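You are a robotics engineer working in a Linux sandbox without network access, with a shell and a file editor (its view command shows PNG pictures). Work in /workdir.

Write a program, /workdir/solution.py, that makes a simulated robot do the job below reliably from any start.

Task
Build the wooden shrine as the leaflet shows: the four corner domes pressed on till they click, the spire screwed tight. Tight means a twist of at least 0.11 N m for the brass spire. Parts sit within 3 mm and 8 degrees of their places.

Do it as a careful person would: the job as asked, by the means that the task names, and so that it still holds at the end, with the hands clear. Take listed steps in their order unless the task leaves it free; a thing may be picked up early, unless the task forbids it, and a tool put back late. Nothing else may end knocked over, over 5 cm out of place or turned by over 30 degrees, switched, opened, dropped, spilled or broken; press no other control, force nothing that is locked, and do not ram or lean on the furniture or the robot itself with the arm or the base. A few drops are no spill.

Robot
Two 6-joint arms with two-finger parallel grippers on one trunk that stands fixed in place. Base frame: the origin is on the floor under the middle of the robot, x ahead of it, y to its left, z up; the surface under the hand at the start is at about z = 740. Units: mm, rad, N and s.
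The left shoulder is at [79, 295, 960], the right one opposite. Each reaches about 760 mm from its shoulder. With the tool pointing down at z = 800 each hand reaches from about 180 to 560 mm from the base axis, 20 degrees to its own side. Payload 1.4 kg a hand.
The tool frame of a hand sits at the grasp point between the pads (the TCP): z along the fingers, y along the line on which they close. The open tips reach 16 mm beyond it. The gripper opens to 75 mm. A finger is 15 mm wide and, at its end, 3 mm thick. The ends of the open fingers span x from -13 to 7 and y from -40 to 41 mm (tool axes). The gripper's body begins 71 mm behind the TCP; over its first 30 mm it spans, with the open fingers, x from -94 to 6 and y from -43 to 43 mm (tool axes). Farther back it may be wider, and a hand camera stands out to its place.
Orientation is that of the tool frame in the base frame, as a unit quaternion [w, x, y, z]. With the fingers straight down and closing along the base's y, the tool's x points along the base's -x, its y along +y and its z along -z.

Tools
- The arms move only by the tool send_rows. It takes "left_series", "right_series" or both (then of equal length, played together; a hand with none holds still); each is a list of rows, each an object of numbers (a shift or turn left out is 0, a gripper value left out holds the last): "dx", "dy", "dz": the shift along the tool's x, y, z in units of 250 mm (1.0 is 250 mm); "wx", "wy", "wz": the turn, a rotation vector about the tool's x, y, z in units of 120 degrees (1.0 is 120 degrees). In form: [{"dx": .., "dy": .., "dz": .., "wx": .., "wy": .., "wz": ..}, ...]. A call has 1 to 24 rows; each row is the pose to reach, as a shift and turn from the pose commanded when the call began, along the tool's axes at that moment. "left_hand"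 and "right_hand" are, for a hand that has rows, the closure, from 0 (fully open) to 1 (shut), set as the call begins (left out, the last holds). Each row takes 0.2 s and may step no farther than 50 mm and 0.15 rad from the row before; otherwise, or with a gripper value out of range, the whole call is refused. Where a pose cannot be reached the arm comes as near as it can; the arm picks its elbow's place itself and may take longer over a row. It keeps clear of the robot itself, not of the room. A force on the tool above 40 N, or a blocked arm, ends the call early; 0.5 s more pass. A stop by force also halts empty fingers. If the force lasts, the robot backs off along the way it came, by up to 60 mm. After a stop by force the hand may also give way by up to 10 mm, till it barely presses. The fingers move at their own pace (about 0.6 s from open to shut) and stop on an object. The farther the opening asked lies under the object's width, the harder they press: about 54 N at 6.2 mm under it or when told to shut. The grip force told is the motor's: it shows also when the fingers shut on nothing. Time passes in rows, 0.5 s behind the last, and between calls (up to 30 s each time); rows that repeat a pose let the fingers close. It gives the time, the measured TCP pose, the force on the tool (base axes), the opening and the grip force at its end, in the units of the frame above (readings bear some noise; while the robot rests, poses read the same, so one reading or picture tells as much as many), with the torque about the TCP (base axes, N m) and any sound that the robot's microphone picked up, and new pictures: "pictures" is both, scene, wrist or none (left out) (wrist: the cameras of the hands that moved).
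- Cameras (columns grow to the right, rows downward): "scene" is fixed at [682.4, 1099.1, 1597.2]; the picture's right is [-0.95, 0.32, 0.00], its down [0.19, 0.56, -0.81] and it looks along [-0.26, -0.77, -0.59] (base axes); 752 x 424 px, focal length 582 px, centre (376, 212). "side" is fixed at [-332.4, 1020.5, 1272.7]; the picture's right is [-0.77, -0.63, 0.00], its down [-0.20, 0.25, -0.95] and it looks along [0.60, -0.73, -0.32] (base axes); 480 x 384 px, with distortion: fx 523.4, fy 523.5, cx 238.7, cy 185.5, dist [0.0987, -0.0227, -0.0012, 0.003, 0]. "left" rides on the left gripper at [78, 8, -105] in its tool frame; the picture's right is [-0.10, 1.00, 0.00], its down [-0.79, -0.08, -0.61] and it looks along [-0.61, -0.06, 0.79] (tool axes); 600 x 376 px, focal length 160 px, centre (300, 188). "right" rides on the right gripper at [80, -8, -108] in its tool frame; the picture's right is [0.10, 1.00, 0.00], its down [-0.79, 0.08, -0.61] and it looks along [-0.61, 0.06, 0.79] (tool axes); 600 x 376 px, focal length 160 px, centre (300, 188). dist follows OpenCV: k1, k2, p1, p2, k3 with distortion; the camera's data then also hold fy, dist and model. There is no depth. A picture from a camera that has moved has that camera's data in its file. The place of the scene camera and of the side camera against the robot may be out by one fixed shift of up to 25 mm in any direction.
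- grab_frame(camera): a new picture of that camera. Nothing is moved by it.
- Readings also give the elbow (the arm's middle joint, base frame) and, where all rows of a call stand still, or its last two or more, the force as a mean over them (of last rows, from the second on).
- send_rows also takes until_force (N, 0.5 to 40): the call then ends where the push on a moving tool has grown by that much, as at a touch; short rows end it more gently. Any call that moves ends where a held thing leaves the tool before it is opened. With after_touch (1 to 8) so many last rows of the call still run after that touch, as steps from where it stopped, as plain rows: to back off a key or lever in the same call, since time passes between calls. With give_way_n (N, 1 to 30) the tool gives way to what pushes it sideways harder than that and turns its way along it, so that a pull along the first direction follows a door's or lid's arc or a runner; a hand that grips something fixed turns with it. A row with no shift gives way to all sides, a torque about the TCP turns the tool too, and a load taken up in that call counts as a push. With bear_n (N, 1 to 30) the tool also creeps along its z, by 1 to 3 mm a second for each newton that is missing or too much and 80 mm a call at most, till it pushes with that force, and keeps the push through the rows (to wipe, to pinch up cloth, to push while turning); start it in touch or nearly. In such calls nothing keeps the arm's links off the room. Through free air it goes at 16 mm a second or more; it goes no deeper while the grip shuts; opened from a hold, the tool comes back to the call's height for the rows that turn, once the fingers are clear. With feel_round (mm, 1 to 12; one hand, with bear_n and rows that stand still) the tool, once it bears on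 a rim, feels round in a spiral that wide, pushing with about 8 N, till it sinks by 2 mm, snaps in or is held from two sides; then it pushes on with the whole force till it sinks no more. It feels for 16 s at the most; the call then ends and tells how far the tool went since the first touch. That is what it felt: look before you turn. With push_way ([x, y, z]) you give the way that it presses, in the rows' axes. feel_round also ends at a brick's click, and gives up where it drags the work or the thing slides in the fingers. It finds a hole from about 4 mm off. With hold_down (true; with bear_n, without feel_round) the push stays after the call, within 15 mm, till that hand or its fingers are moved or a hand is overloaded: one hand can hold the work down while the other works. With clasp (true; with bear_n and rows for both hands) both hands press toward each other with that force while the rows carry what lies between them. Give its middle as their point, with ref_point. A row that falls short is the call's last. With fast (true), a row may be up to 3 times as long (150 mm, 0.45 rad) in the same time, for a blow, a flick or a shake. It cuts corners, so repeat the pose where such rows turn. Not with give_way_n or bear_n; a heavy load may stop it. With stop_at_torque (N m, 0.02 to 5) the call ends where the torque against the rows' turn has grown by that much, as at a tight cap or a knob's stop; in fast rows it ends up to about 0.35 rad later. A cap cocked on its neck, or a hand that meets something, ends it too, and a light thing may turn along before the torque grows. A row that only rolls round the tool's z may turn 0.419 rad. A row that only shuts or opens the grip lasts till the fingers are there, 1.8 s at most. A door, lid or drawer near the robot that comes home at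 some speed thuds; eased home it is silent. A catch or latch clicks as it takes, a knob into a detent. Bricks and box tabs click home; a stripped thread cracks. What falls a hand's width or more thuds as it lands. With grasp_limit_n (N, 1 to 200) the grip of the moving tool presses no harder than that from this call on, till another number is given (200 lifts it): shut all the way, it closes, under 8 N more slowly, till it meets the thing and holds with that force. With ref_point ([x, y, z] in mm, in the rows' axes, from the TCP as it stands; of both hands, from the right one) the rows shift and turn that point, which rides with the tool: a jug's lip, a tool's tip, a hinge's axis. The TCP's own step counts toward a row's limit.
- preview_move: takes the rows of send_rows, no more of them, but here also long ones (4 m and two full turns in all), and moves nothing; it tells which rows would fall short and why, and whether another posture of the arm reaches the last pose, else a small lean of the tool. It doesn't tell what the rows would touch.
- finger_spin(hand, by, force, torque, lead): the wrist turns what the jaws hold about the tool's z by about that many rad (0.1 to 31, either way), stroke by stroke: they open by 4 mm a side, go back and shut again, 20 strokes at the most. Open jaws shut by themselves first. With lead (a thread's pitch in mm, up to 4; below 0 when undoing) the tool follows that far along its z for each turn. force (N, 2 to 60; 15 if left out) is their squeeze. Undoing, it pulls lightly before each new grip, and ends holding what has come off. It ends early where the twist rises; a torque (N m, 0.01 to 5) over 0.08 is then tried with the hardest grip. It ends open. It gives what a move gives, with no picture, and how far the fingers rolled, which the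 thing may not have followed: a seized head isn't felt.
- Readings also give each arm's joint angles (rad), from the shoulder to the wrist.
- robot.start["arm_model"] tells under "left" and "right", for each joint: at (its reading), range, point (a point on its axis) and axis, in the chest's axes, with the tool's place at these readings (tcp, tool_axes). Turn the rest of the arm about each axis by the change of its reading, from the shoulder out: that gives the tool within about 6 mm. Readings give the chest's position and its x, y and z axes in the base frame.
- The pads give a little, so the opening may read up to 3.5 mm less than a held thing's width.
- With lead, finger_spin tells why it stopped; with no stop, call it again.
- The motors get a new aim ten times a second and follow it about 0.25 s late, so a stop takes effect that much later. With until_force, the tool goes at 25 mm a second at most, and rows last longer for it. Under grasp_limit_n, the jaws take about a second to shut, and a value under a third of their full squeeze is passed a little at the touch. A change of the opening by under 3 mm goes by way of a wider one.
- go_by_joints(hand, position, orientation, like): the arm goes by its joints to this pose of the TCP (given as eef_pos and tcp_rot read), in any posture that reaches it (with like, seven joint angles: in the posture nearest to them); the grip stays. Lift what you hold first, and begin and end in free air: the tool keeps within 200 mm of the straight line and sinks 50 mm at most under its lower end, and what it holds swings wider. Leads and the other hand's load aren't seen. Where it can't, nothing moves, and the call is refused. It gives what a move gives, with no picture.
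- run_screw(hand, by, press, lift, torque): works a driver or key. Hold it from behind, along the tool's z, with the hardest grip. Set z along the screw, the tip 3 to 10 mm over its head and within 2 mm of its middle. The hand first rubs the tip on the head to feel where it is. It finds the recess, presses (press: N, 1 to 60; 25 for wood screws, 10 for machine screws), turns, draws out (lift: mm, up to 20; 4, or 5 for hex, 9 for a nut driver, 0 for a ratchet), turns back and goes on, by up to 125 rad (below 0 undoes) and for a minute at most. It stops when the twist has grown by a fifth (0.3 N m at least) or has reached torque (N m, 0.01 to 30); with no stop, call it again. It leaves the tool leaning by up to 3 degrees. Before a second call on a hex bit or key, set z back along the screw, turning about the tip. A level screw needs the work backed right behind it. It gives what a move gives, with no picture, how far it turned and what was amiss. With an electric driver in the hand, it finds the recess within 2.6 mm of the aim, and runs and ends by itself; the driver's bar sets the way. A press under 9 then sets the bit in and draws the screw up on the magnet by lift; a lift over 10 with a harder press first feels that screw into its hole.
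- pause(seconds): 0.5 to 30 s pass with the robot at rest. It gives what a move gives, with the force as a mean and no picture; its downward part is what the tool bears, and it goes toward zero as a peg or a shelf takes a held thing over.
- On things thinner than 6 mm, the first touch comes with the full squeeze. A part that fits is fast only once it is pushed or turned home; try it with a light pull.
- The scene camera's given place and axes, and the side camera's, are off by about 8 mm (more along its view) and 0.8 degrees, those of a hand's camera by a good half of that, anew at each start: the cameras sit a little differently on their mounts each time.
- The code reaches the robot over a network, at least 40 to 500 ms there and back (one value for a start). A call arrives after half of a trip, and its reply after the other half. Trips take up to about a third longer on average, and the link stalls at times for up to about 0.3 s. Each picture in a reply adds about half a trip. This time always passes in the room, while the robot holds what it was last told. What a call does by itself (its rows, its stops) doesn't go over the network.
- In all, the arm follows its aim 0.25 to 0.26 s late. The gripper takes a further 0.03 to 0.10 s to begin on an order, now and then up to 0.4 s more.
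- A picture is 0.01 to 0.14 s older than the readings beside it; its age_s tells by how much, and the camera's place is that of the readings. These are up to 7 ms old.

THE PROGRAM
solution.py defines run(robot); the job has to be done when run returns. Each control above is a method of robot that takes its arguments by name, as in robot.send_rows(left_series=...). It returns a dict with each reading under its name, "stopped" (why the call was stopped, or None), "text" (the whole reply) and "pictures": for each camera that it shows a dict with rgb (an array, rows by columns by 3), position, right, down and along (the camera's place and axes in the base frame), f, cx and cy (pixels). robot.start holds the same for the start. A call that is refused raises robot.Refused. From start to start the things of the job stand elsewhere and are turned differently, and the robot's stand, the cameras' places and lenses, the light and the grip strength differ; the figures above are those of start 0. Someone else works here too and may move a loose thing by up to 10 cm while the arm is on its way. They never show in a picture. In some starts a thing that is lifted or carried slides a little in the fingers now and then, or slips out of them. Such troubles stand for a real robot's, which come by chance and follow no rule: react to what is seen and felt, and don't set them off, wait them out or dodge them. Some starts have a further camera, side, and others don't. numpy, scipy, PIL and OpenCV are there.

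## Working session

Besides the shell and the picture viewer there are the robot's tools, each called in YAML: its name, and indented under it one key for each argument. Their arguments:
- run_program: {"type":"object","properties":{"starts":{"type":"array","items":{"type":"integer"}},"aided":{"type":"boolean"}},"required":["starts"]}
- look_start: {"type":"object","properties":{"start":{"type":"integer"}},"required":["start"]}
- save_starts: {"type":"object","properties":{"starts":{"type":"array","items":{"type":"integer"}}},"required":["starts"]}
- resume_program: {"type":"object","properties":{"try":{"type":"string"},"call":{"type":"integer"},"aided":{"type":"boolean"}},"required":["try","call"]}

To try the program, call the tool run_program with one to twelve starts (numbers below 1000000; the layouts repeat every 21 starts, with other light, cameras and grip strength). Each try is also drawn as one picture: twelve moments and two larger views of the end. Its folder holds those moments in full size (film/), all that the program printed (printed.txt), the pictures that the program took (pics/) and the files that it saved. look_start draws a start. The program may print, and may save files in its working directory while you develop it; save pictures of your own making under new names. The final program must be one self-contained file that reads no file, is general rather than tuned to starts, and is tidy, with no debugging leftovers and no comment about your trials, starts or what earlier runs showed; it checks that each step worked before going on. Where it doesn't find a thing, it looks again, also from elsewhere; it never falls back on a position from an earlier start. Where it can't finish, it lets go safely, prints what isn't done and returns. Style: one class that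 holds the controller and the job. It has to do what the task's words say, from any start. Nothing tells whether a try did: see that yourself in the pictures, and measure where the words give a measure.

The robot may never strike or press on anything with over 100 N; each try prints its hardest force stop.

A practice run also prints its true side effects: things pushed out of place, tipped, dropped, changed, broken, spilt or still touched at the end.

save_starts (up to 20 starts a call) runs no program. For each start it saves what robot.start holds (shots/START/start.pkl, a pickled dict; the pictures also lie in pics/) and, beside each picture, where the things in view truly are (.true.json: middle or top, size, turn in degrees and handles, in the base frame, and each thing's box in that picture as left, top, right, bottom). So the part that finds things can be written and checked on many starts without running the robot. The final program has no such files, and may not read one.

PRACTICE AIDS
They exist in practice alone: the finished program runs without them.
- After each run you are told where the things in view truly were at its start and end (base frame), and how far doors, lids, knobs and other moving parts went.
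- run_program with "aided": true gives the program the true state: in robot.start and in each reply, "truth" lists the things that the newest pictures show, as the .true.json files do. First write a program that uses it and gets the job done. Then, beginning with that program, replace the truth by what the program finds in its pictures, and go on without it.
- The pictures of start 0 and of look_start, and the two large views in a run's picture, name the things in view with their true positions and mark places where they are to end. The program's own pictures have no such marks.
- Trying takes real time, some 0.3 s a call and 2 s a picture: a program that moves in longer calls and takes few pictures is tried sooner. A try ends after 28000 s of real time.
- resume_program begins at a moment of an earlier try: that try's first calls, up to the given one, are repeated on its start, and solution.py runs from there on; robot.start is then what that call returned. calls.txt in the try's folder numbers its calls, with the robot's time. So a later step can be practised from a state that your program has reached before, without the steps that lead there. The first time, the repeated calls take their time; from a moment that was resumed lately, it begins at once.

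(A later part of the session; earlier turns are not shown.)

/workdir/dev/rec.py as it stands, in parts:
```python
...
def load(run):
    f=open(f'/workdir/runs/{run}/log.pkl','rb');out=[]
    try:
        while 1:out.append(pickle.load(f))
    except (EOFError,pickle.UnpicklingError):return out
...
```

```bash
cd /workdir/dev; cat src/e_find.py src/f_plan.py
```

```text
    # Finding things.

    def floor(self, point):
        return TABLE + BOARD_HEIGHT * (self.board.local is None or self.beyond_board(point) < 0)

    def resting(self, sort, place):
        """The flat way of lying or standing that is nearest to a pose."""
        rest = max((rest @ about(Z, step * 15 * DEG) for rest in sort.rests
                    for step in range(0, ROUND, 1 if sort.symmetry == ROUND else 6 if sort.symmetry == 4 else 12)),
                   key=lambda rest: rest[2, :3] @ place[2, :3])
        middle = moved(place, sort.shape.middle)
        level = pose(middle, np.cross(place[:3, :3] @ rest[2, :3], Z)) @ pose(-middle) @ place
        return pose(Z * (self.floor(middle) - moved(level, sort.blocks)[..., 2].min())) @ level

    def on_edge(self, sort, place):
        beyond = self.beyond_board(moved(place, sort.shape.points))
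        return beyond.min() < 3 and beyond.max() > -3

    def identify(self, views, sort, point, reach, spreads, skip=None):
        """Tries all ways in which a part can rest near a point, and gives the best fit."""
        guesses = []
        for rest in sort.rests:
            period = 360 // sort.symmetry if abs(rest[2, 2]) > 0.9 else 360
            yaws = range(-18, 19, 6) if sort in (STOCKED_RACKS, LEAFLET) else range(0, period, 15)
            trials = [sweep(views[:3], sort.shape, pose(point, Z * yaw * DEG) @ rest, reach, skip) for yaw in yaws]
            guesses += sorted(trials, key=lambda trial: -trial[0])[:6 if sort in (PLINTH, ROOF) else 2]
        best = record(score=0, size=0)
        for _, place in sorted(guesses, key=lambda guess: -guess[0])[:6]:
            for number, (shift, spin) in enumerate(spreads):
                found = fit(views, sort.shape, place, level_spread(sort.shape, place, shift, spin), skip)
                found.loose, found.views = number > 0, views
                found.score = (found.score - 0.06 * number) * found.size / (found.size + 15)
                best = max(best, found, key=lambda each: each.score)
        if best.score and len(views) > 1:
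            spread = level_spread(sort.shape, best.place, 1.5, 0.4)
            singles = [fit([view], sort.shape, best.place, spread, skip) for view in views]
            best.score = (best.score + 2 * sum(one.score * one.size for one in singles) / (best.size + 15)) / 3
        return best

    def views_of(self, point, views, skip=None):
        """The views that show a point clearly, the nearest first."""
        good = []
        for view in views:
            offset = point - self.refresh(view).camera[:3, 3]
            pixel = project(view, offset @ view.camera[:3, :3])
            if (np.abs(pixel - view.centre) < view.centre - 12).all():
                bodies = [pair for index, pair in view.bodies.items() if index != skip]
                if cast(bodies, view.camera[:3, 3], unit(offset)[None])[0][0] > norm(offset) - 10:
                    good.append((norm(offset), view))
        return [view for _, view in sorted(good, key=lambda pair: pair[0])]

    def table_area(self):
        spots = moved(self.board.local, [(x, y, 0) for x, y in product(*TABLE_REACH.T)])[:, :2]
        return np.array([spots.min(0), spots.max(0)])

    def register(self, thing, found):
        """Takes a thing into the filter where it was found. Away from the board's edge, it will lie flat."""
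        place, flat = found.place, self.resting(thing.kind, found.place)
        loose = thing is not self.board and (self.on_edge(thing.kind, place) or place[2, :3] @ flat[2, :3] < 0.98)
        place, shift, tilt = (place, 3, 5) if loose else (place if thing is self.board else flat, 0.3, 0.15)
        self.assume(thing, None, place, level_spread(thing.kind.shape, place, (4, 4, shift), (tilt, tilt, 3)))
        for view in found.views:
            self.track(view, thing)

    def sight_plinth(self, arm):
        """Searches till one picture shows the plinth whole and beyond doubt."""
        area = np.array([[200, -650], [800, 550]])
        points = [np.array([x, y, TABLE + 40]) for x, y in product((450, 330), (-60, 120, -240))]
        if self.plinth.local is not None:
            points.insert(0, self.middle(self.plinth))
        for number, point in enumerate(points):
            self.face(point, 330, (-0.4, 0.25 * arm.side, 1), self.plinth, arm, 0.4 * (-1) ** number)
            view = self.snap(arm)
            spots = stains([view], [DARK], TABLE + 40, 150, area, self.plinth.index)[:3]
            for spot in sorted(spots, key=lambda spot: norm(spot - point)):
                found = self.identify([view], PLINTH, spot - 31 * Z, 45, [((8, 8, 12), (3, 3, 6))], self.plinth.index)
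                if found.score > 0.78 and found.size > 450:
                    return view, found.place
        raise RuntimeError('the plinth was not found')

    def calibrate(self, arm):
        """Shows the plinth to an arm's camera in several postures."""
        view, place = self.sight_plinth(arm)
        if self.plinth.local is None:
            level = self.resting(PLINTH, place)
            self.assume(self.plinth, None, level, level_spread(PLINTH.shape, level, (60, 60, 3), (1.5, 1.5, 10)))
        self.track(view, self.plinth, place)
        for x, y, roll in ((-0.7, 0.3, 0), (-0.4, 0.6, 0.9), (-0.1, 0.1, 1.4), (-0.5, -0.2, -0.7), (-0.2, 0.3, -1.4)):
            self.face(self.middle(self.plinth), 300, (x, y * arm.side, 1), self.plinth, arm, roll * arm.side)
            view = self.snap(arm)
            guess = sweep([view], PLINTH.shape, self.plinth.local, 30, self.plinth.index)[1]
            self.track(view, self.plinth, guess, 0.75)
            self.views.append(view)

    def find_big(self, thing, sort, points, reach, spreads, enough):
        best = record(score=enough, place=None)
        for point in points:
            views = self.views_of(point + 25 * Z, self.views, thing.index)[:4]
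            best = max(best, self.identify(views, sort, point, reach, spreads, thing.index), key=lambda each: each.score)
            if best.score > enough + 0.15:
                break
        if best.place is None:
            raise RuntimeError(f'the {sort.name} was not found')
        return best

    def find_board(self):
        beside = np.array([490, self.middle(self.plinth)[1] - 260, TABLE])
        for x, way in ((-80, (-0.3, 0.4, 1)), (0, (-0.8, 0, 1)), (60, (-0.5, -0.3, 1))):
            self.look(self.face(beside + x * X, 330, way))
        points = beside + np.outer([0, 110, -110], Y)
        found = self.find_big(self.board, STOCKED_RACKS, points, 80, [((6, 6, 5), (1.5, 1.5, 3))], 0.35)
        middle = moved(found.place, BOARD.shape.middle)
        found.place = pose((*middle[:2], TABLE), twist(found.place)[3:] * Z) @ BOARD.rests[0]
        for part, step in zip(self.parts, STEPS):
            if step[4]:
                self.assume(part, self.board, pose(step[4]), spread_about(np.eye(4), 0.5, 1.5))
        self.register(self.board, found)

    def find_slab(self, thing, materials, height):
        spots = stains([self.refresh(view) for view in self.views], materials, TABLE + height, 140, self.table_area(),
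                       thing.index)[:3]
        points = [np.r_[spot[:2], self.floor(spot)] for spot in spots]
        found = self.find_big(thing, thing.kind, points, 40, [((6, 6, 0.5), (0.3, 0.3, 6)), ((6, 6, 4), (3, 3, 6))], 0.4)
        self.register(thing, found)

    def find_leaflet(self):
        points = moved(self.board.local, [(290, -40, 0), (290, 60, 0), (290, -140, 0)])
        found = self.find_big(self.leaflet, LEAFLET, points, 70, [((8, 8, 1), (0.5, 1, 3))], 0.25)
        self.assume(self.leaflet, None, found.place, np.eye(6))

    def scan_table(self):
        for number, y in enumerate(range(-440, 441, 220)):
            for x in (-110, 150)[::(-1) ** number]:
                point = moved(self.board.local, (x, y, 0)) + self.random.normal(0, (15, 15, 0))
                self.look(self.face(point, 280, (-0.15 if x < 0 else -0.3, -0.2 * (-1) ** number, 1)))

    def close_views(self, spot):
        """Near pictures of a spot from two sides. Those that are lacking are taken."""
        near = [view for view in self.views_of(spot, self.views) if norm(view.camera[:3, 3] - spot) < 215]
        inward = unit((self.arms[int(spot[1] < 0)].shoulder[:3, 3] - spot) * (1, 1, 0))
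        for side in (1, -1):
            way = unit(Z + 0.6 * inward + 0.7 * side * np.cross(Z, inward))
            if not any(unit(view.camera[:3, 3] - spot) @ way > 0.9 for view in near):
                self.look(self.face(spot, 160, way))
        return self.views_of(spot, self.views)[:4]

    def find_small(self, materials, size):
        """Looks closely at unexplained patches of these materials till the missing parts are matched to them."""
        missing = [part for part in self.parts if part.local is None and part.kind.material in materials]
        if not missing:
            return
        spreads = [((4, 4, 1), (0.5, 0.5, 8)), ((4, 4, 5), (9, 9, 8))]
        views = [self.refresh(view) for view in self.views]
        sightings = []
        for spot in stains(views, materials, TABLE + 20, size, self.table_area())[:2 * len(missing) + 2]:
            sure = [where for found, where, _ in sightings if found.score > 0.66]
            if len({tuple(where) for where in sure}) >= len(missing):
                break
            views, point = self.close_views(spot), np.r_[spot[:2], self.floor(spot)]
            for sort in {part.kind.name: part.kind for part in missing}.values():
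                sightings.append((self.identify(views, sort, point, size / 2, spreads), spot, sort))
        for found, _, sort in sorted(sightings, key=lambda sighting: -sighting[0].score):
            part = next((part for part in missing if part.kind is sort and part.local is None), None)
            if part and found.score > 0.5:
                middle = moved(found.place, sort.shape.middle)
                if all(norm(self.middle(other) - middle) > 16 for other in self.known()):
                    self.register(part, found)

    def find_parts(self):
        if self.roof.local is None:
            self.find_slab(self.roof, [LIGHT, DARK], 21)
        self.unknown_height = 45
        for materials, size in (([DARK, RED], 45), ([LIGHT], 60), ([BRASS], 25)):
            self.find_small(materials, size)

    def revisit(self, part):
        """Looks from two sides at the place where a part was lost, in case it is still there."""
        parent, local = part.last_seen
        body, place = part.kind.shape, self.place(parent) @ local
        self.unknown_height = max(self.unknown_height, moved(place, body.points)[:, 2].max() - TABLE)
        for side in (0.7, -0.7):
            self.look(self.face(moved(place, body.middle), 240, (-0.6, side, 1)))
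        if np.mean([fit([view], body, self.place(parent) @ local, spread_about(np.eye(4), 1.2, 1.5)).score
                    for view in self.views[-2:]]) > 0.55:
            self.assume(part, parent, local, spread_about(np.eye(4), 1, 1.5))

    def search(self):
        """Looks for the missing parts, first where they were last seen and then all over the table."""
        try:
            lost = [part for part in self.parts if part.last_seen is not None]
            for everywhere in [False] * bool(lost) + [True] * 2:
                if all(part.local is not None for part in self.parts):
                    break
                self.unknown_height, self.views = 100, []
                if everywhere:
                    self.scan_table()
                for part in [] if everywhere else lost:
                    self.revisit(part)
                self.find_parts()
        finally:
            self.unknown_height = 0
            for part in self.parts:
                part.last_seen = None

    def survey(self):
        for arm in self.arms:
            self.calibrate(arm)
        self.find_board()
        self.find_leaflet()
        self.find_slab(self.plinth, [DARK], 43)
        self.search()

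    # Planning.

    def reach_costs(self, sort, places, rises):
        """How awkward each hold is for each arm with the part at each place; infinite where it is out of reach."""
        tools = places[:, None] @ sort.holds
        leans = np.arctan2(-tools[..., 2, 0], -tools[..., 2, 2])
        place, hold = np.nonzero((tools[..., 2, 2] < 0.1) & (moved(tools, (102, 0, -98))[..., 2] > TABLE))
        tools, costs = tools[place, hold], np.full((len(places), 2, len(sort.holds)), np.inf)
        stations = tools, pose(np.outer(rises, Z))[place] @ tools
        for number, arm in enumerate(self.arms if len(tools) else ()):
            room = np.min([joint_room(self.angles_for(arm, station)) for station in stations], 0)
            cost = sort.costs[hold] + 0.8 * (leans[place, hold] - 15 * DEG) ** 2 + (0.25 / room) ** 2
            costs[place, number, hold] = np.where(room > 0.06, cost, np.inf)
        return costs

    def add_crowding(self, costs, part, place, rise):
        """Adds to the costs at one place how near each hold brings the arm to other things."""
        blocks = self.obstacles(part)
        for row, arm in zip(costs, self.arms):
            hold = np.nonzero(np.isfinite(row))[0]
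            for lift, back in ((0, 0), (7, 0), (4, 25), (4, 50), (rise, 0)):
                if len(hold):
                    tools = pose(Z * lift) @ place @ part.kind.holds[hold] @ pose(-Z * back)
                    body = self.arm_blocks(arm, self.angles_for(arm, tools), part.kind.widths[hold] + JAW_ROOM)
                    gap = np.minimum(gaps(body[:, :6], blocks, 25) / 2, gaps(body[:, 6:10], blocks, 12.5))
                    row[hold] += np.where(gap > 0.8, (3 / gap) ** 2, np.inf)
                    hold = hold[gap > 0.8]

    def free_places(self, part, count):
        """Random poses in which the part could be set down flat and well clear of other things."""
        sort = part.kind
        spots = self.random.uniform([215, -1, 0], [520, 1, 0], (30 * count, 3))
        spots[:, 1] = spots[:, 1] * 120 + spots[:, 1] ** 3 * 360
        spots[:, 2] = self.floor(spots)
        rests = np.array(sort.rests)[self.random.integers(-1, len(sort.rests), len(spots)).clip(0)]
        places = pose(spots, np.outer(self.random.uniform(-np.pi, np.pi, len(spots)), Z)) @ rests
        body = moved(places, sort.blocks)
        beyond = self.beyond_board(body)
        good = ((beyond.max((1, 2)) < -6) | (beyond.min((1, 2)) > 8)) & self.on_table(body, 12).all((1, 2))
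        blocks = self.obstacles(part)
        blocks = blocks[blocks[..., 2].max(1) > TABLE + BOARD_HEIGHT + 4]
        return places[good][gaps(body[good], blocks, 16) > 15][:count]

    def plan(self, part, target, rise):
        """The first leg of the best way to the target: arm, hold, where the part goes, and whether it is the last."""
        sort = part.kind
        places = np.concatenate([[self.place(part), target], self.free_places(part, 0 if sort in (SCREEN, RAILING, CREST) else 200)])
        rises = np.r_[20, rise, np.full(len(places) - 2, 20)]
        for count in (2, len(places)):
            costs, checked = self.reach_costs(sort, places[:count], rises[:count]), set()
            costs += self.random.uniform(0, part.failures, costs.shape[1:])
            order = np.argsort(sort.families)
            firsts = np.unique(sort.families[order], return_index=True)[1]
            best = np.minimum.reduceat(costs[..., order], firsts, 2).reshape(count, -1)
            legs = np.array([(row + best).min(1) + LEG_COST for row in best])
            while True:
                totals, before = dijkstra(legs, indices=1, return_predecessors=True)
                way = [0]
                while before[way[-1]] >= 0:
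                    way.append(before[way[-1]])
                if checked >= set(way):
                    break
                for stop in set(way) - checked:
                    self.add_crowding(costs[stop], part, places[stop], rises[stop])
                    best[stop] = np.minimum.reduceat(costs[stop][:, order], firsts, 1).ravel()
                    legs[stop] = legs[:, stop] = (best[stop] + best).min(1) + LEG_COST
                    checked.add(stop)
            if totals[0] < (2 * LEG_COST + 3 if count == 2 else np.inf):
                number, family = divmod((best[0] + best[way[1]]).argmin(), len(firsts))
                take, give = (np.where(sort.families == family, costs[stop, number], np.inf).argmin() for stop in way[:2])
                return record(arm=self.arms[number], hold=sort.holds[take], width=sort.widths[take], last=len(way) == 2,
                              place=places[way[1]] @ sort.holds[give] @ inverse(sort.holds[take]), cost=totals[0])
        return None
```

```bash
cd /workdir/dev; cat src/g_handle.py src/h_job.py; cat dbg.py; cat ed.py build.py
```

```text
    # Handling.

    def lose(self, part, why):
        for arm in self.arms:
            arm.held = None if arm.held is part else arm.held
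        part.last_seen = (None, self.place(part)) if part.parent in self.arms else (part.parent, part.local)
        part.parent = part.local = None
        raise RuntimeError(f'the {part.kind.name} {why}')

    def confirm(self, arm, part, needed=0.36):
        if (self.look(arm, part)[0] or 0) < needed:
            self.lose(part, 'is not where it was')

    def check_grip(self, arm):
        if arm.opening < 0.6 * arm.width - 1.5:
            self.lose(arm.held, 'is not in the fingers')

    def take(self, part, leg):
        """Grasps a part and lifts it clear."""
        arm = leg.arm
        self.travel(arm, self.place(part) @ leg.hold @ STANDOFF, leg.width + JAW_ROOM)
        self.confirm(arm, part)
        self.steer(arm, self.place(part) @ leg.hold @ pose(-7 * Z), within=3, tries=2)
        self.confirm(arm, part, 0.2)
        self.steer(arm, self.place(part) @ leg.hold, tries=4)
        self.grip(arm, 0)
        offset = twist(pose(-PAD) @ inverse(self.tool(arm)) @ self.place(part) @ leg.hold @ pose(PAD)) * [1, 0, 1, 0, 1, 0]
        self.assume(part, arm, pose(PAD + offset[:3], offset[3:]) @ pose(-PAD) @ inverse(leg.hold), 0)
        rock = 2 if part.kind.symmetry == ROUND else 0.5
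        self.doubt(part, spread_about(inverse(part.local) @ pose(PAD), (1, 0.4, 1), (rock, 1 + rock / 2, rock)))
        arm.held, arm.width = part, leg.width
        self.glide(arm, self.readings_for(arm, pose(22 * Z) @ self.tool(arm)), 8)
        self.check_grip(arm)
        self.look(arm, part)

    def press(self, arm, tool, point, up, depth, push):
        """Feeds a point on the tool down a line till it stalls under a push, and gives the height that is left.

        The push is by how many mm the aim lies beyond the tool. The point is held on the line till it is in its hole.
        """
        while True:
            height = (moved(self.tool(arm), point) - moved(tool, point)) @ up
            lead = (moved(arm.reading, point) - moved(arm.aim, point)) @ up + self.droop(arm) / 2
            if lead > push or height < -4:
                return height
            inside = height < depth - 2.5
            stride = push + 1.5 - lead
            stride = stride + np.clip(height - 4, 0, 6) if inside and lead < 4.5 else min(stride, 6)
            here, there = (self.readings_for(arm, pose(up * level) @ tool) for level in (height, height - stride))
            miss = twist(pose(-point) @ inverse(arm.reading) @ here @ pose(point)) * (0 if inside else 0.7)
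            aim = arm.aim @ pose(point + miss[:3], 0.6 * miss[3:]) @ pose(-point)
            self.glide(arm, pose(moved(there, point) - moved(here, point)) @ aim, 4)

    def stir(self, arm, step, tool, push):
        """Presses the held part on, and circles it, leaning it into its socket, till it has sunk home."""
        point, up = arm.held.local[:3, 3], self.place(step.base)[:3, 2]
        lean = 0 if step.kind in (ROOF, DOME, SPIRE) else -2.5 if step.kind in TIERS else 2.5
        height, offset = self.press(arm, tool, point, up, step.depth, push), np.eye(4)
        phase = self.random.uniform(0, 2 * np.pi)
        for half in range(8):
            if height < min(2.5, step.depth / 3):
                break
            inside = height < step.depth - 4
            angles = (half + np.arange(1, 8)[:, None] / 7) * np.pi
            ways = X * np.cos(angles + phase) + Y * np.sin(angles + phase)
            spins = np.cross(Z, ways) * (1 if inside else lean) * ramp(angles, 0, 1.5) + Z * np.sin(2.3 * angles)
            pivot = pose(moved(arm.reading, point))
            offsets = pivot @ pose(ways * (1.5 if inside else 1.5 + angles / 6.5), spins * DEG) @ inverse(pivot)
            self.send(arm, offsets @ inverse(offset) @ arm.aim)
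            offset = offsets[-1]
            if (moved(self.tool(arm), point) - moved(tool, point)) @ up < step.depth - 4:
                self.glide(arm, inverse(offset) @ arm.aim)
                offset = np.eye(4)
            height = self.press(arm, tool, point, up, np.inf, push - 1.5)
        if not np.allclose(offset, np.eye(4)):
            self.glide(arm, inverse(offset) @ arm.aim)

    def let_go(self, arm, base):
        """Eases off, opens the fingers and draws back."""
        part = arm.held
        self.glide(arm, pose(-2 * Z) @ arm.reading, 4)
        place = self.place(part)
        self.assume(part, base, inverse(self.place(base)) @ place, level_spread(part.kind.shape, place, 2, 3))
        arm.held = None
        self.grip(arm, arm.width + JAW_ROOM)
        self.draw_back(arm)

    def draw_back(self, arm):
        tool = self.tool(arm)
        self.glide(arm, self.readings_for(arm, self.within_reach(arm, pose(4 * Z) @ tool @ STANDOFF)), 8)

    def set_down(self, arm, place):
        part = arm.held
        self.travel(arm, pose(22 * Z) @ place @ inverse(part.local))
        self.look(arm, part)
        self.check_grip(arm)
        tool, point = place @ inverse(part.local), moved(part.local, part.kind.shape.middle)
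        self.steer(arm, pose(7 * Z) @ tool, point, 1.5)
        self.press(arm, tool, point, Z, np.inf, 5.5)
        self.let_go(arm, None)
        self.confirm(arm, part)

    def misfit(self, part, step):
        """How far a part is from a step's place: sideways, upward, and by angle. Also the place itself."""
        local = inverse(self.place(step.base)) @ self.place(part)
        goals = step.goal @ about(Z, np.arange(step.kind.symmetry) * 2 * np.pi / step.kind.symmetry)
        goal = max(goals, key=lambda goal: (goal * local)[:3, :3].sum())
        shift = moved(local, step.kind.shape.middle) - moved(goal, step.kind.shape.middle)
        angle = twist(inverse(goal) @ local)[3:5 if step.kind.symmetry == ROUND else 6]
        return record(aside=norm(shift[:2]), above=shift[2], angle=norm(angle) / DEG, goal=goal)

    def insert(self, arm, step, goal):
        """Lines the held part up over its place by sight, presses it in and lets go once it is seen to be in."""
        part = arm.held

        def tool(height):
            return self.place(step.base) @ pose(Z * height) @ goal @ inverse(part.local)

        self.travel(arm, tool(step.rise + 8 + self.droop(arm)))
        for attempt in range(3):
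            for number, height in enumerate((step.rise - 5, step.depth + 5, step.depth + 5, None)):
                self.look(arm, part, step.base)
                self.check_grip(arm)
                miss = self.place(part)[:3, 3] - (tool(step.depth + 5) @ part.local)[:3, 3]
                if number and norm(miss * [1, 1, 0.25]) < 1 + number:
                    break
                if height is None:
                    raise RuntimeError(f'the {part.kind.name} cannot be lined up')
                self.steer(arm, tool(height), part.local[:3, 3])
            self.sounds.clear()
            self.stir(arm, step, tool(0), 6.5 + attempt)
            self.doubt(part, self.leeway(part) * 0.2 ** 2)
            self.look(arm, part, step.base)
            self.check_grip(arm)
            above = self.misfit(part, step).above
            if above < max(1.8, min(step.depth - 4, 6), step.depth - 12):
                break
            self.glide(arm, self.readings_for(arm, pose(Z * (step.rise + 3 - above)) @ self.tool(arm)), 6)
        else:
            raise RuntimeError(f'the {part.kind.name} does not go in')
        self.let_go(arm, step.base)
        self.assume(part, step.base, self.misfit(part, step).goal, spread_about(np.eye(4), 0.7, 1))
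        self.confirm(arm, part)

    def plan_strokes(self, part):
        """The arm, the hold and the range of turns about the spire's axis that suit best."""
        place = self.place(part)
        costs = self.reach_costs(SPIRE, place[None], [5])[0]
        self.add_crowding(costs, part, place, 5)
        costs = costs.reshape(2, ROUND, -1)
        worst = np.maximum.accumulate([np.roll(costs, count, 1) for count in range(11)])[1:]
        worst += 9 / np.arange(1, 11)[:, None, None, None]
        count, number, hold = np.unravel_index(worst.argmin(), (10, 2, len(SPIRE.holds)))
        if np.isinf(worst.min()):
            raise RuntimeError('the spire cannot be turned')
        return self.arms[number], SPIRE.holds[hold], (count + 1) * 15 * DEG

    def screw(self, step):
        part = step.part
        arm, hold, stroke = self.plan_strokes(part)
        turns = np.linspace(0, -stroke, int(np.ceil(stroke / 0.4)) + 1)

        def tool(turn):
            return self.place(part) @ about(Z, turn) @ hold

        def rotate(start, end):
            lead = pose(0.5 * (moved(arm.aim, PAD) - moved(arm.reading, PAD)))
            way = np.linspace(start, end, int(abs(end - start) / 0.09) + 2)[1:]
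            self.send(arm, [lead @ self.readings_for(arm, tool(turn)) for turn in way])
            return arm.torque[2]

        self.travel(arm, tool(0) @ STANDOFF, 44)
        self.confirm(arm, part)
        for number in range(int(27 / stroke)):
            self.steer(arm, tool(0), within=1.2)
            self.grip(arm, 0)
            torques = np.array([rotate(*pair) for pair in zip(turns, turns[1:])])
            self.say('stroke', number, arm.opening, torques * 100, self.place(self.roof))
            self.grip(arm, 44)
            rotate(-stroke, 0)
            self.look(arm, part, self.roof)
            if torques.max() > 0.45:
                break
        self.draw_back(arm)

    # The job.

    def is_home(self, part, step):
        miss = self.misfit(part, step)
        return miss.aside < 2.8 and abs(miss.above) < 2.5 and miss.angle < 7

    def choose(self, step):
        """The free part of the step's kind that is nearest to its place. A missing one is searched for."""
        used = [other.part for other in self.steps if other.done]
        free = [part for part in self.parts if part.kind is step.kind and part not in used]
        if all(part.local is None for part in free):
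            self.search()
        free = [part for part in free if part.local is not None]
        if not free:
            raise RuntimeError(f'the {step.kind.name} is nowhere to be seen')
        return min(free, key=lambda part: norm(self.place(part)[:3, 3] - (self.place(step.base) @ step.goal)[:3, 3]))

    def do_step(self, step):
        """Brings a part to the step's place, in as many legs as it takes."""
        holding = any(arm.held for arm in self.arms)
        part = step.part = step.part if holding else self.choose(step)
        for _ in range(5):
            if not holding:
                if self.is_home(part, step):
                    break
                step.leg = self.plan(part, self.place(step.base) @ step.goal, step.rise)
                if step.leg is None:
                    raise RuntimeError(f'the {part.kind.name} is out of reach')
                step.leg.goal = inverse(self.place(step.base)) @ step.leg.place
                self.take(part, step.leg)
            holding = False
            if step.leg.last:
                self.insert(step.leg.arm, step, step.leg.goal)
                break
            self.set_down(step.leg.arm, step.leg.place)
        if not self.is_home(part, step):
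            raise RuntimeError(f'the {part.kind.name} does not sit right')
        self.assume(part, step.base, self.misfit(part, step).goal, spread_about(np.eye(4), 0.4, 0.3))
        if step.kind is SPIRE:
            self.screw(step)
        step.done = True

    def recover(self):
        """Frees the empty hands after a setback and looks for what has gone missing."""
        for arm in self.arms:
            if arm.held:
                self.grip(arm, 0)
                self.check_grip(arm)
            elif arm.opening < 70:
                self.grip(arm, arm.opening + JAW_ROOM)
                self.draw_back(arm)
        if any(part.last_seen is not None for part in self.parts):
            self.search()

    def persist(self, step):
        for attempt in range(8):
            try:
                if attempt:
                    self.recover()
                return self.do_step(step)
            except RuntimeError as setback:
                print(f'Setback: {setback}.')
                if step.part:
                    step.part.failures += 0.5
        raise RuntimeError(f'the {step.kind.name} could not be fitted')
import os;os.environ['OPENBLAS_NUM_THREADS']='1'
import sys,time,pickle,io,traceback
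import shrine
from shrine import *
from rec import *
Record=SimpleNamespace
cv2.setNumThreads(1)
np.set_printoptions(precision=1,suppress=True,linewidth=190)
KINDS={k:v for k,v in vars(shrine).items() if isinstance(v,Record) and hasattr(v,'holds')}
KINDS.update({f'T{i}':t for i,t in enumerate(TIERS)})
CONST={**KINDS,**{k+'.s':v.shape for k,v in KINDS.items()}}
IDS={id(v):k for k,v in CONST.items()}
class P(pickle.Pickler):
    def persistent_id(s,o):return IDS.get(id(o))
class U(pickle.Unpickler):
    def persistent_load(s,k):return CONST[k]
def pdesc(T):return f"{T[:3,3]} y{np.degrees(np.arctan2(T[1,0],T[0,0])):.0f} t{np.degrees(np.arccos(np.clip(T[2,2],-1,1))):.1f}"
def short(a):
    if isinstance(a,Record):
        if hasattr(a,'score'):return f"<{a.score:.2f} {a.size:.0f} {pdesc(a.place) if getattr(a,'place',None) is not None else ''}{' loose'*getattr(a,'loose',0)}>"
        if hasattr(a,'hold'):return f"<{a.arm.name} w{a.width:.0f} c{a.cost:.1f} last={a.last} {pdesc(a.place)} lean{np.degrees(np.arccos(-(a.place@a.hold)[2,2])):.0f}>"
        if hasattr(a,'aside'):return f'aside {a.aside:.1f} above {a.above:.1f} angle {a.angle:.1f}'
        if hasattr(a,'rgb'):return f"v{a.n}"
        return getattr(a,'name',None) or a.kind.name+str((a.index-120)//6-3 if hasattr(a,'index') else '')
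    if isinstance(a,np.ndarray):return pdesc(a) if a.shape==(4,4) else str(a)
    if isinstance(a,(list,tuple)):return '['+' '.join(map(short,a))+']'
    if isinstance(a,float):return f'{a:.2f}'
    return str(a)
class Debug(ShrineBuilder):
    def __init__(s,robot,out='out.txt',save=True):
        s.out=open(out,'w') if isinstance(out,str) else out;s.save=save;s.base=0;s.depth=0;s.notes=[]
        s.vf=open('views.pkl','wb') if save else None
        super().__init__(robot)
    def say(s,*a):print(s.robot.n+s.base,*[short(x) for x in a],file=s.out,flush=True)
    def state(s,views=False):
        d={k:v for k,v in vars(s).items() if k not in('robot','out','vf','save','base')}
        if not views:d['views']=[]
        return d
    def checkpoint(s,tag):
        s.say('==',tag,f'cpu {time.process_time():.0f} clock',s.robot.last['clock'])
        if s.save:P(open(f'cp{s.robot.n+s.base}.pkl','wb')).dump(s.state())
    def restore(s,run,n):
        vars(s).update(U(open(f'/workdir/runs/{run}/cp{n}.pkl','rb')).load());s.base=n
    def snap(s,arm):
        s.flush_view();v=super().snap(arm);v.n=s.robot.n+s.base;s.__class__.cur=v;return v
    cur=None
    def flush_view(s):
        v=s.cur;s.__class__.cur=None
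        if v is not None and s.vf:
            cam=s.camera(v.arm,v.angles)[0]
            P(s.vf).dump(dict(n=v.n,i=v.n-s.base,arm=v.arm.name,camera=cam,tool=s.chain(v.arm,v.angles)[0],hand=v.hand,ground=v.arm.ground,bodies={t.index:(t.kind.shape,s.place(t)) for t in s.known()}));s.vf.flush()
    def send(s,*a,**k):
        s.flush_view();n=len(s.sounds)
        try:return super().send(*a,**k)
        finally:
            if s.sounds[n:]:s.say(*s.sounds[n:])
    def track(s,view,thing,*a,**k):
        rel=lambda:inverse(s.camera(view.arm,view.angles)[0])@s.place(thing)@pose(thing.kind.shape.middle)
        s.refresh(view);A=rel();r=super().track(view,thing,*a,**k);d=twist(inverse(A)@rel())
        t=f"{thing.kind.name[:4]}:{r or 0:.2f}/{norm(d[:3]):.1f}/{norm(d[3:])/DEG:.1f}"
        if s.depth:s.notes.append(t)
        else:s.say('track',view,t)
        return r
    def misfit(s,*a):
        r=super().misfit(*a)
        if r.aside<30 and short(r)!=getattr(s,'lm',0):s.lm=short(r);s.say(r)
        return r
    def look(s,arm,*t):
        s.depth=1;s.notes=[]
        try:return super().look(arm,*t)
        finally:s.depth=0;s.say('look',arm.name[0],*s.notes)
def spy(name,args=()):
    def f(s,*a,**k):
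        try:r=getattr(ShrineBuilder,name)(s,*a,**k)
        except RuntimeError as e:s.say(name,'RAISED',str(e)[:150]);raise
        s.say(name,*[a[i] for i in args if i<len(a)],'->',r);return r
    if hasattr(ShrineBuilder,name):setattr(Debug,name,f)
for n,a in dict(identify=(0,1,2),register=(0,1),plan=(0,),press=(),take=(0,),do_step=(),recover=(),follow=(1,),plan_strokes=()).items():spy(n,a)
def go(robot,resume=None,upto=20):
    b=Debug(Recorder(robot))
    try:
        if resume:b.restore(*resume)
        else:b.survey()
        for i,st in enumerate(b.steps[:upto]):
            if not st.done:b.checkpoint(f'step {i} {st.kind.name}');b.persist(st)
    except RuntimeError as e:print(e);b.say('FAIL',e)
    b.flush_view();b.checkpoint('end')
    print(sum(s.done for s in b.steps),round(time.process_time()))
import glob
def rep(old,new,files=None,all=False):
    hits=[p for p in (files or sorted(glob.glob('/workdir/dev/src/*.py'))) if old in open(p).read()]
    n=sum(open(p).read().count(old) for p in hits)
    if n!=1 and not(all and n):print('!! MATCHES',n,repr(old[:80]));return
    for p in hits:s=open(p).read();open(p,'w').write(s.replace(old,new))
def fn(text):
    """replace whole functions/methods by name; '# after X' first line inserts a new one"""
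    import re
    for blk in re.split(r'\n@@\n',text.strip('\n')):
        after=None
        if blk.startswith('# after '):after,blk=blk.split('\n',1);after=after[8:]
        delete=blk.startswith('# delete ')
        name=blk[9:].strip() if delete else after or re.search(r'def (\w+)',blk).group(1)
        for p in sorted(glob.glob('/workdir/dev/src/*.py')):
            L=open(p).read().split('\n')
            I=[i for i,l in enumerate(L) if re.match(rf'(    )?def {name}\(',l)]
            if I:
                i=I[0];ind=len(L[i])-len(L[i].lstrip());j=i+1
                while j<len(L) and(not L[j].strip() or len(L[j])-len(L[j].lstrip())>ind):j+=1
                while not L[j-1].strip():j-=1
                if L[i-1].strip()=='@staticmethod':i-=1
                gap=['']*(1 if ind else 2)
                if delete:L[i-len(gap):j]=[]
                elif after:L[j:j]=gap+blk.split('\n')
                else:L[i:j]=blk.split('\n')
                open(p,'w').write('\n'.join(L));break
        else:print('!! NO FUNCTION',name)
import glob,sys
src=''.join(open(f).read() for f in sorted(glob.glob('/workdir/dev/src/*.py')))
open('/workdir/dev/shrine.py','w').write(src)
if len(sys.argv)>1:open('/workdir/solution.py','w').write(src)
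```

```bash
cd /workdir/dev; cat rec.py sv.py mv.py tm.py; ls ../runs | tail -20; ls ../runs/021*/ ; cat ../solution.py
```

```text
import pickle,cv2,numpy as np,time
class Recorder:
    def __init__(s,robot):
        s.r=robot;s.start=robot.start;s.Refused=robot.Refused;s.f=open('log.pkl','wb');s.n=0;s.put({},robot.start);s.last=robot.start
    def put(s,a,r):
        r=dict(r);r['pictures']={k:{**p,'rgb':cv2.imencode('.png',np.asarray(p['rgb']),[cv2.IMWRITE_PNG_COMPRESSION,1])[1]} for k,p in (r.get('pictures') or {}).items()}
        pickle.dump((a,r),s.f);s.f.flush()
    def send_rows(s,**a):
        s.n+=1;s.last=r=s.r.send_rows(**a);s.put(a,r);return r
    def grab_frame(s,**a):
        s.n+=1;r=s.r.grab_frame(**a);s.put(a,r);return r
def load(run):
    f=open(f'/workdir/runs/{run}/log.pkl','rb');out=[]
    try:
        while 1:out.append(pickle.load(f))
    except (EOFError,pickle.UnpicklingError):return out
def dec(r):
    r=dict(r);r['pictures']={k:{**p,'rgb':cv2.imdecode(p['rgb'],1)} for k,p in r['pictures'].items()};return r
class Replay:
    class Refused(Exception):pass
    def __init__(s,run):s.log=load(run);s.n=0;s.start=s.last=dec(s.log[0][1])
    def send_rows(s,**a):
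        s.n+=1
        if s.n>=len(s.log):raise SystemExit('log ends')
        b,r=s.log[s.n]
        if set(a)!=set(b):raise SystemExit(f'diverged at {s.n} {set(a)} {set(b)}')
        s.last=dec(r);return s.last
    grab_frame=send_rows
"""sv.py RUN n1 n2 ... [s=scale] [c=l,t,r,b] [k=cols] [raw] [on=INDEX r=px]; a-b gives a range"""
from dbg import *
import geo,glob
def rundir(r):
    return r if '_' in r else sorted(glob.glob(f'/workdir/runs/*_start{r}'))[-1].split('/')[-1]
def load_views(run):
    f=open(f'/workdir/runs/{run}/views.pkl','rb');L=load(run);V={}
    try:
        while 1:d=U(f).load();d['pic']=L[d['i']][1]['pictures'][d['arm']];V[d['n']]=d
    except EOFError:return V
def mk(d):
    p=d['pic'];return Record(rgb=cv2.imdecode(p['rgb'],1),focal=p['f'],centre=np.array([p['cx'],p['cy']])-.5,camera=d['camera'],bodies={**d['bodies'],-1:(d['hand'],d['tool'])},n=d['n'])
def draw(v,sc=1.2,crop=(0,0,600,280),raw=False):
    l,t,r,b=crop;M=np.array([[sc,0,(.5-l)*sc-.5],[0,sc,(.5-t)*sc-.5]])
    im=cv2.warpAffine((255*(v.rgb/255.)**.75).astype('uint8')[...,::-1],M,(int((r-l)*sc),int((b-t)*sc)),flags=cv2.INTER_CUBIC)
    for i,(body,pl) in v.bodies.items():
        if i>=0 and not raw:
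            for u,w in outline(v,body,pl,i).pixel@M[:,:2]+M[:,2]:cv2.circle(im,(int(u*16),int(w*16)),4,(0,255,0),-1,cv2.LINE_AA if sc>2.5 else cv2.LINE_8,4)
    cv2.putText(im,str(v.n),(3,13),0,.45,(255,0,0),1);return im
def rebuild(run,cp=None,lo=0):
    run=rundir(run);R=Replay(run);b=Debug(R,sys.stdout,False)
    cp=cp or min(int(f.split('cp')[-1][:-4]) for f in glob.glob(f'/workdir/runs/{run}/cp*.pkl'))
    b.restore(run,cp);b.base=0
    for i,(a,r) in enumerate(R.log[:cp+1]):
        if i>lo and r['pictures']:
            R.n=i-1;b.views.append(b.snap(b.arms['right' in r['pictures']]))
    return b
if __name__=='__main__':
    V=load_views(rundir(sys.argv[1]));o=dict(a.split('=') for a in sys.argv if '=' in a);ns=[]
    for a in sys.argv[2:]:
        if a[0].isdigit():lo,hi=(a.split('-')*2)[:2];ns+=[n for n in V if int(lo)<=n<=int(hi)]
    out=[];sc=float(o.get('s',1.2))
    for n in ns:
        v=mk(V[n]);c=eval(o.get('c','0,0,600,280'))
        if 'on' in o:
            i=120+6*(3+int(o['on']));R=int(o.get('r',50))
            if i in v.bodies:body,pl=v.bodies[i];u,w=project(v,moved(inverse(v.camera)@pl,body.middle))
            else:u,w=300,130
            c=(u-R,w-R,u+R,w+R)
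        out.append(draw(v,sc,c,'raw' in sys.argv))
    geo.sheet(out,int(o.get('k',max(1,min(len(out),1450//out[0].shape[1])))))
"""mv.py RUN [name]: changes in the true places"""
from sv import *
L=load(rundir(sys.argv[1]));seen={}
for n,(a,r) in enumerate(L):
    for t in r.get('truth') or []:
        if len(sys.argv)>2 and sys.argv[2] not in t['name']:continue
        key=np.r_[t['centre'],t['yaw'],t['tilt']];old=seen.setdefault(t['name'],[])
        if not any(np.abs(key-o).max()<1.5 for o in old):
            if len(old)>={'shrine pillar':4,'side railing':2,'small shrine lamp':2}.get(t['name'],1):print(n,r['clock'],t['name'],key,r['left_eef_pos'],r['right_eef_pos'])
            old.append(key)
from sv import *
for run in sys.argv[1:]:
    run=rundir(run);L=load(run)
    cps=sorted((int(f.split('cp')[-1][:-4]),os.path.getmtime(f)) for f in glob.glob(f'/workdir/runs/{run}/cp*.pkl'))
    for n,t in cps:print(run,n,L[min(n,len(L)-1)][1]['clock'],sum(bool(r['pictures']) for a,r in L[:n]),time.strftime('%H:%M:%S',time.gmtime(t)))
017_start10
017_start11
017_start14
017_start15
017_start17
017_start18
017_start19
017_start2
017_start4
017_start6
017_start9
018_start0
018_start1
018_start10
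018_start15
019_start0
019_start8
020_start0
020_start8
021_start0
calls.txt
film
film.png
pics
printed.txt
solution.py
def run(robot):
    r=robot.grab_frame(camera='left');print(list(r),r['text'][:300],{k:v for k,v in r['pictures']['left'].items() if k!='rgb'})
    print(robot.send_rows(left_series=[{'dx':0}])['clock'])
```

```bash
cd /workdir/dev; cat ../runs/021_start0/printed.txt | head -20; cat ../runs/021_start0/calls.txt; python3 - <<'E'
from rec import *
L=load('020_start8')
a,r=L[30]
print({k:v for k,v in r.items() if k not in('pictures','truth','text')})
E
```

```text
['stopped', 'text', 'taken', 'truth', 'pictures'] taken {'position': array([ 246.9,  231.5, 1114.2]), 'right': array([0.0952, 0.9955, 0.0029]), 'down': array([ 0.7849, -0.0768,  0.6148]), 'along': array([ 0.6122, -0.0563, -0.7887]), 'f': 159.9, 'cx': 300.0, 'cy': 188.0, 'age_s': 0.083}
0.9
1 0.1 s grab_frame
2 0.9 s send_rows
{'stopped': None, 'clock': 60.0, 'left_eef_pos': [300.2, 372.5, 1088.7], 'left_tcp_rot': [0.174, -0.145, 0.974, 0.025], 'left_contact_force': [0.7, 0.5, 1.1], 'left_mean force': [0.91, 0.26, 0.79], 'left_torque': [0.01, -0.03, -0.05], 'left_opening': 74.9, 'left_gripper_force': 0.1, 'left_joint angles': [-0.293, -0.147, 0.0, 1.515, 1.422, 1.571, 0.002], 'left_elbow': [42.0, 295.1, 1221.1], 'right_eef_pos': [360.9, -356.5, 1009.3], 'right_tcp_rot': [0.171, 0.372, 0.91, -0.071], 'right_contact_force': [1.7, 0.8, 0.6], 'right_mean force': [1.48, 0.27, 0.72], 'right_torque': [0.02, -0.01, 0.05], 'right_opening': 74.9, 'right_gripper_force': 0.2, 'right_joint angles': [-0.148, -0.009, 0.0, 1.712, 1.134, 1.787, 0.593], 'right_elbow': [76.9, -303.0, 1223.9], "right joints allow a turn about the tool's z of": [1.396, -2.793], 'chest position': [0.2, 0.0, 960.2], 'chest axes': [[1.0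, 0.0, 0.0], [0.0, 1.0, 0.0], [0.0, 0.0, 1.0]]}
```

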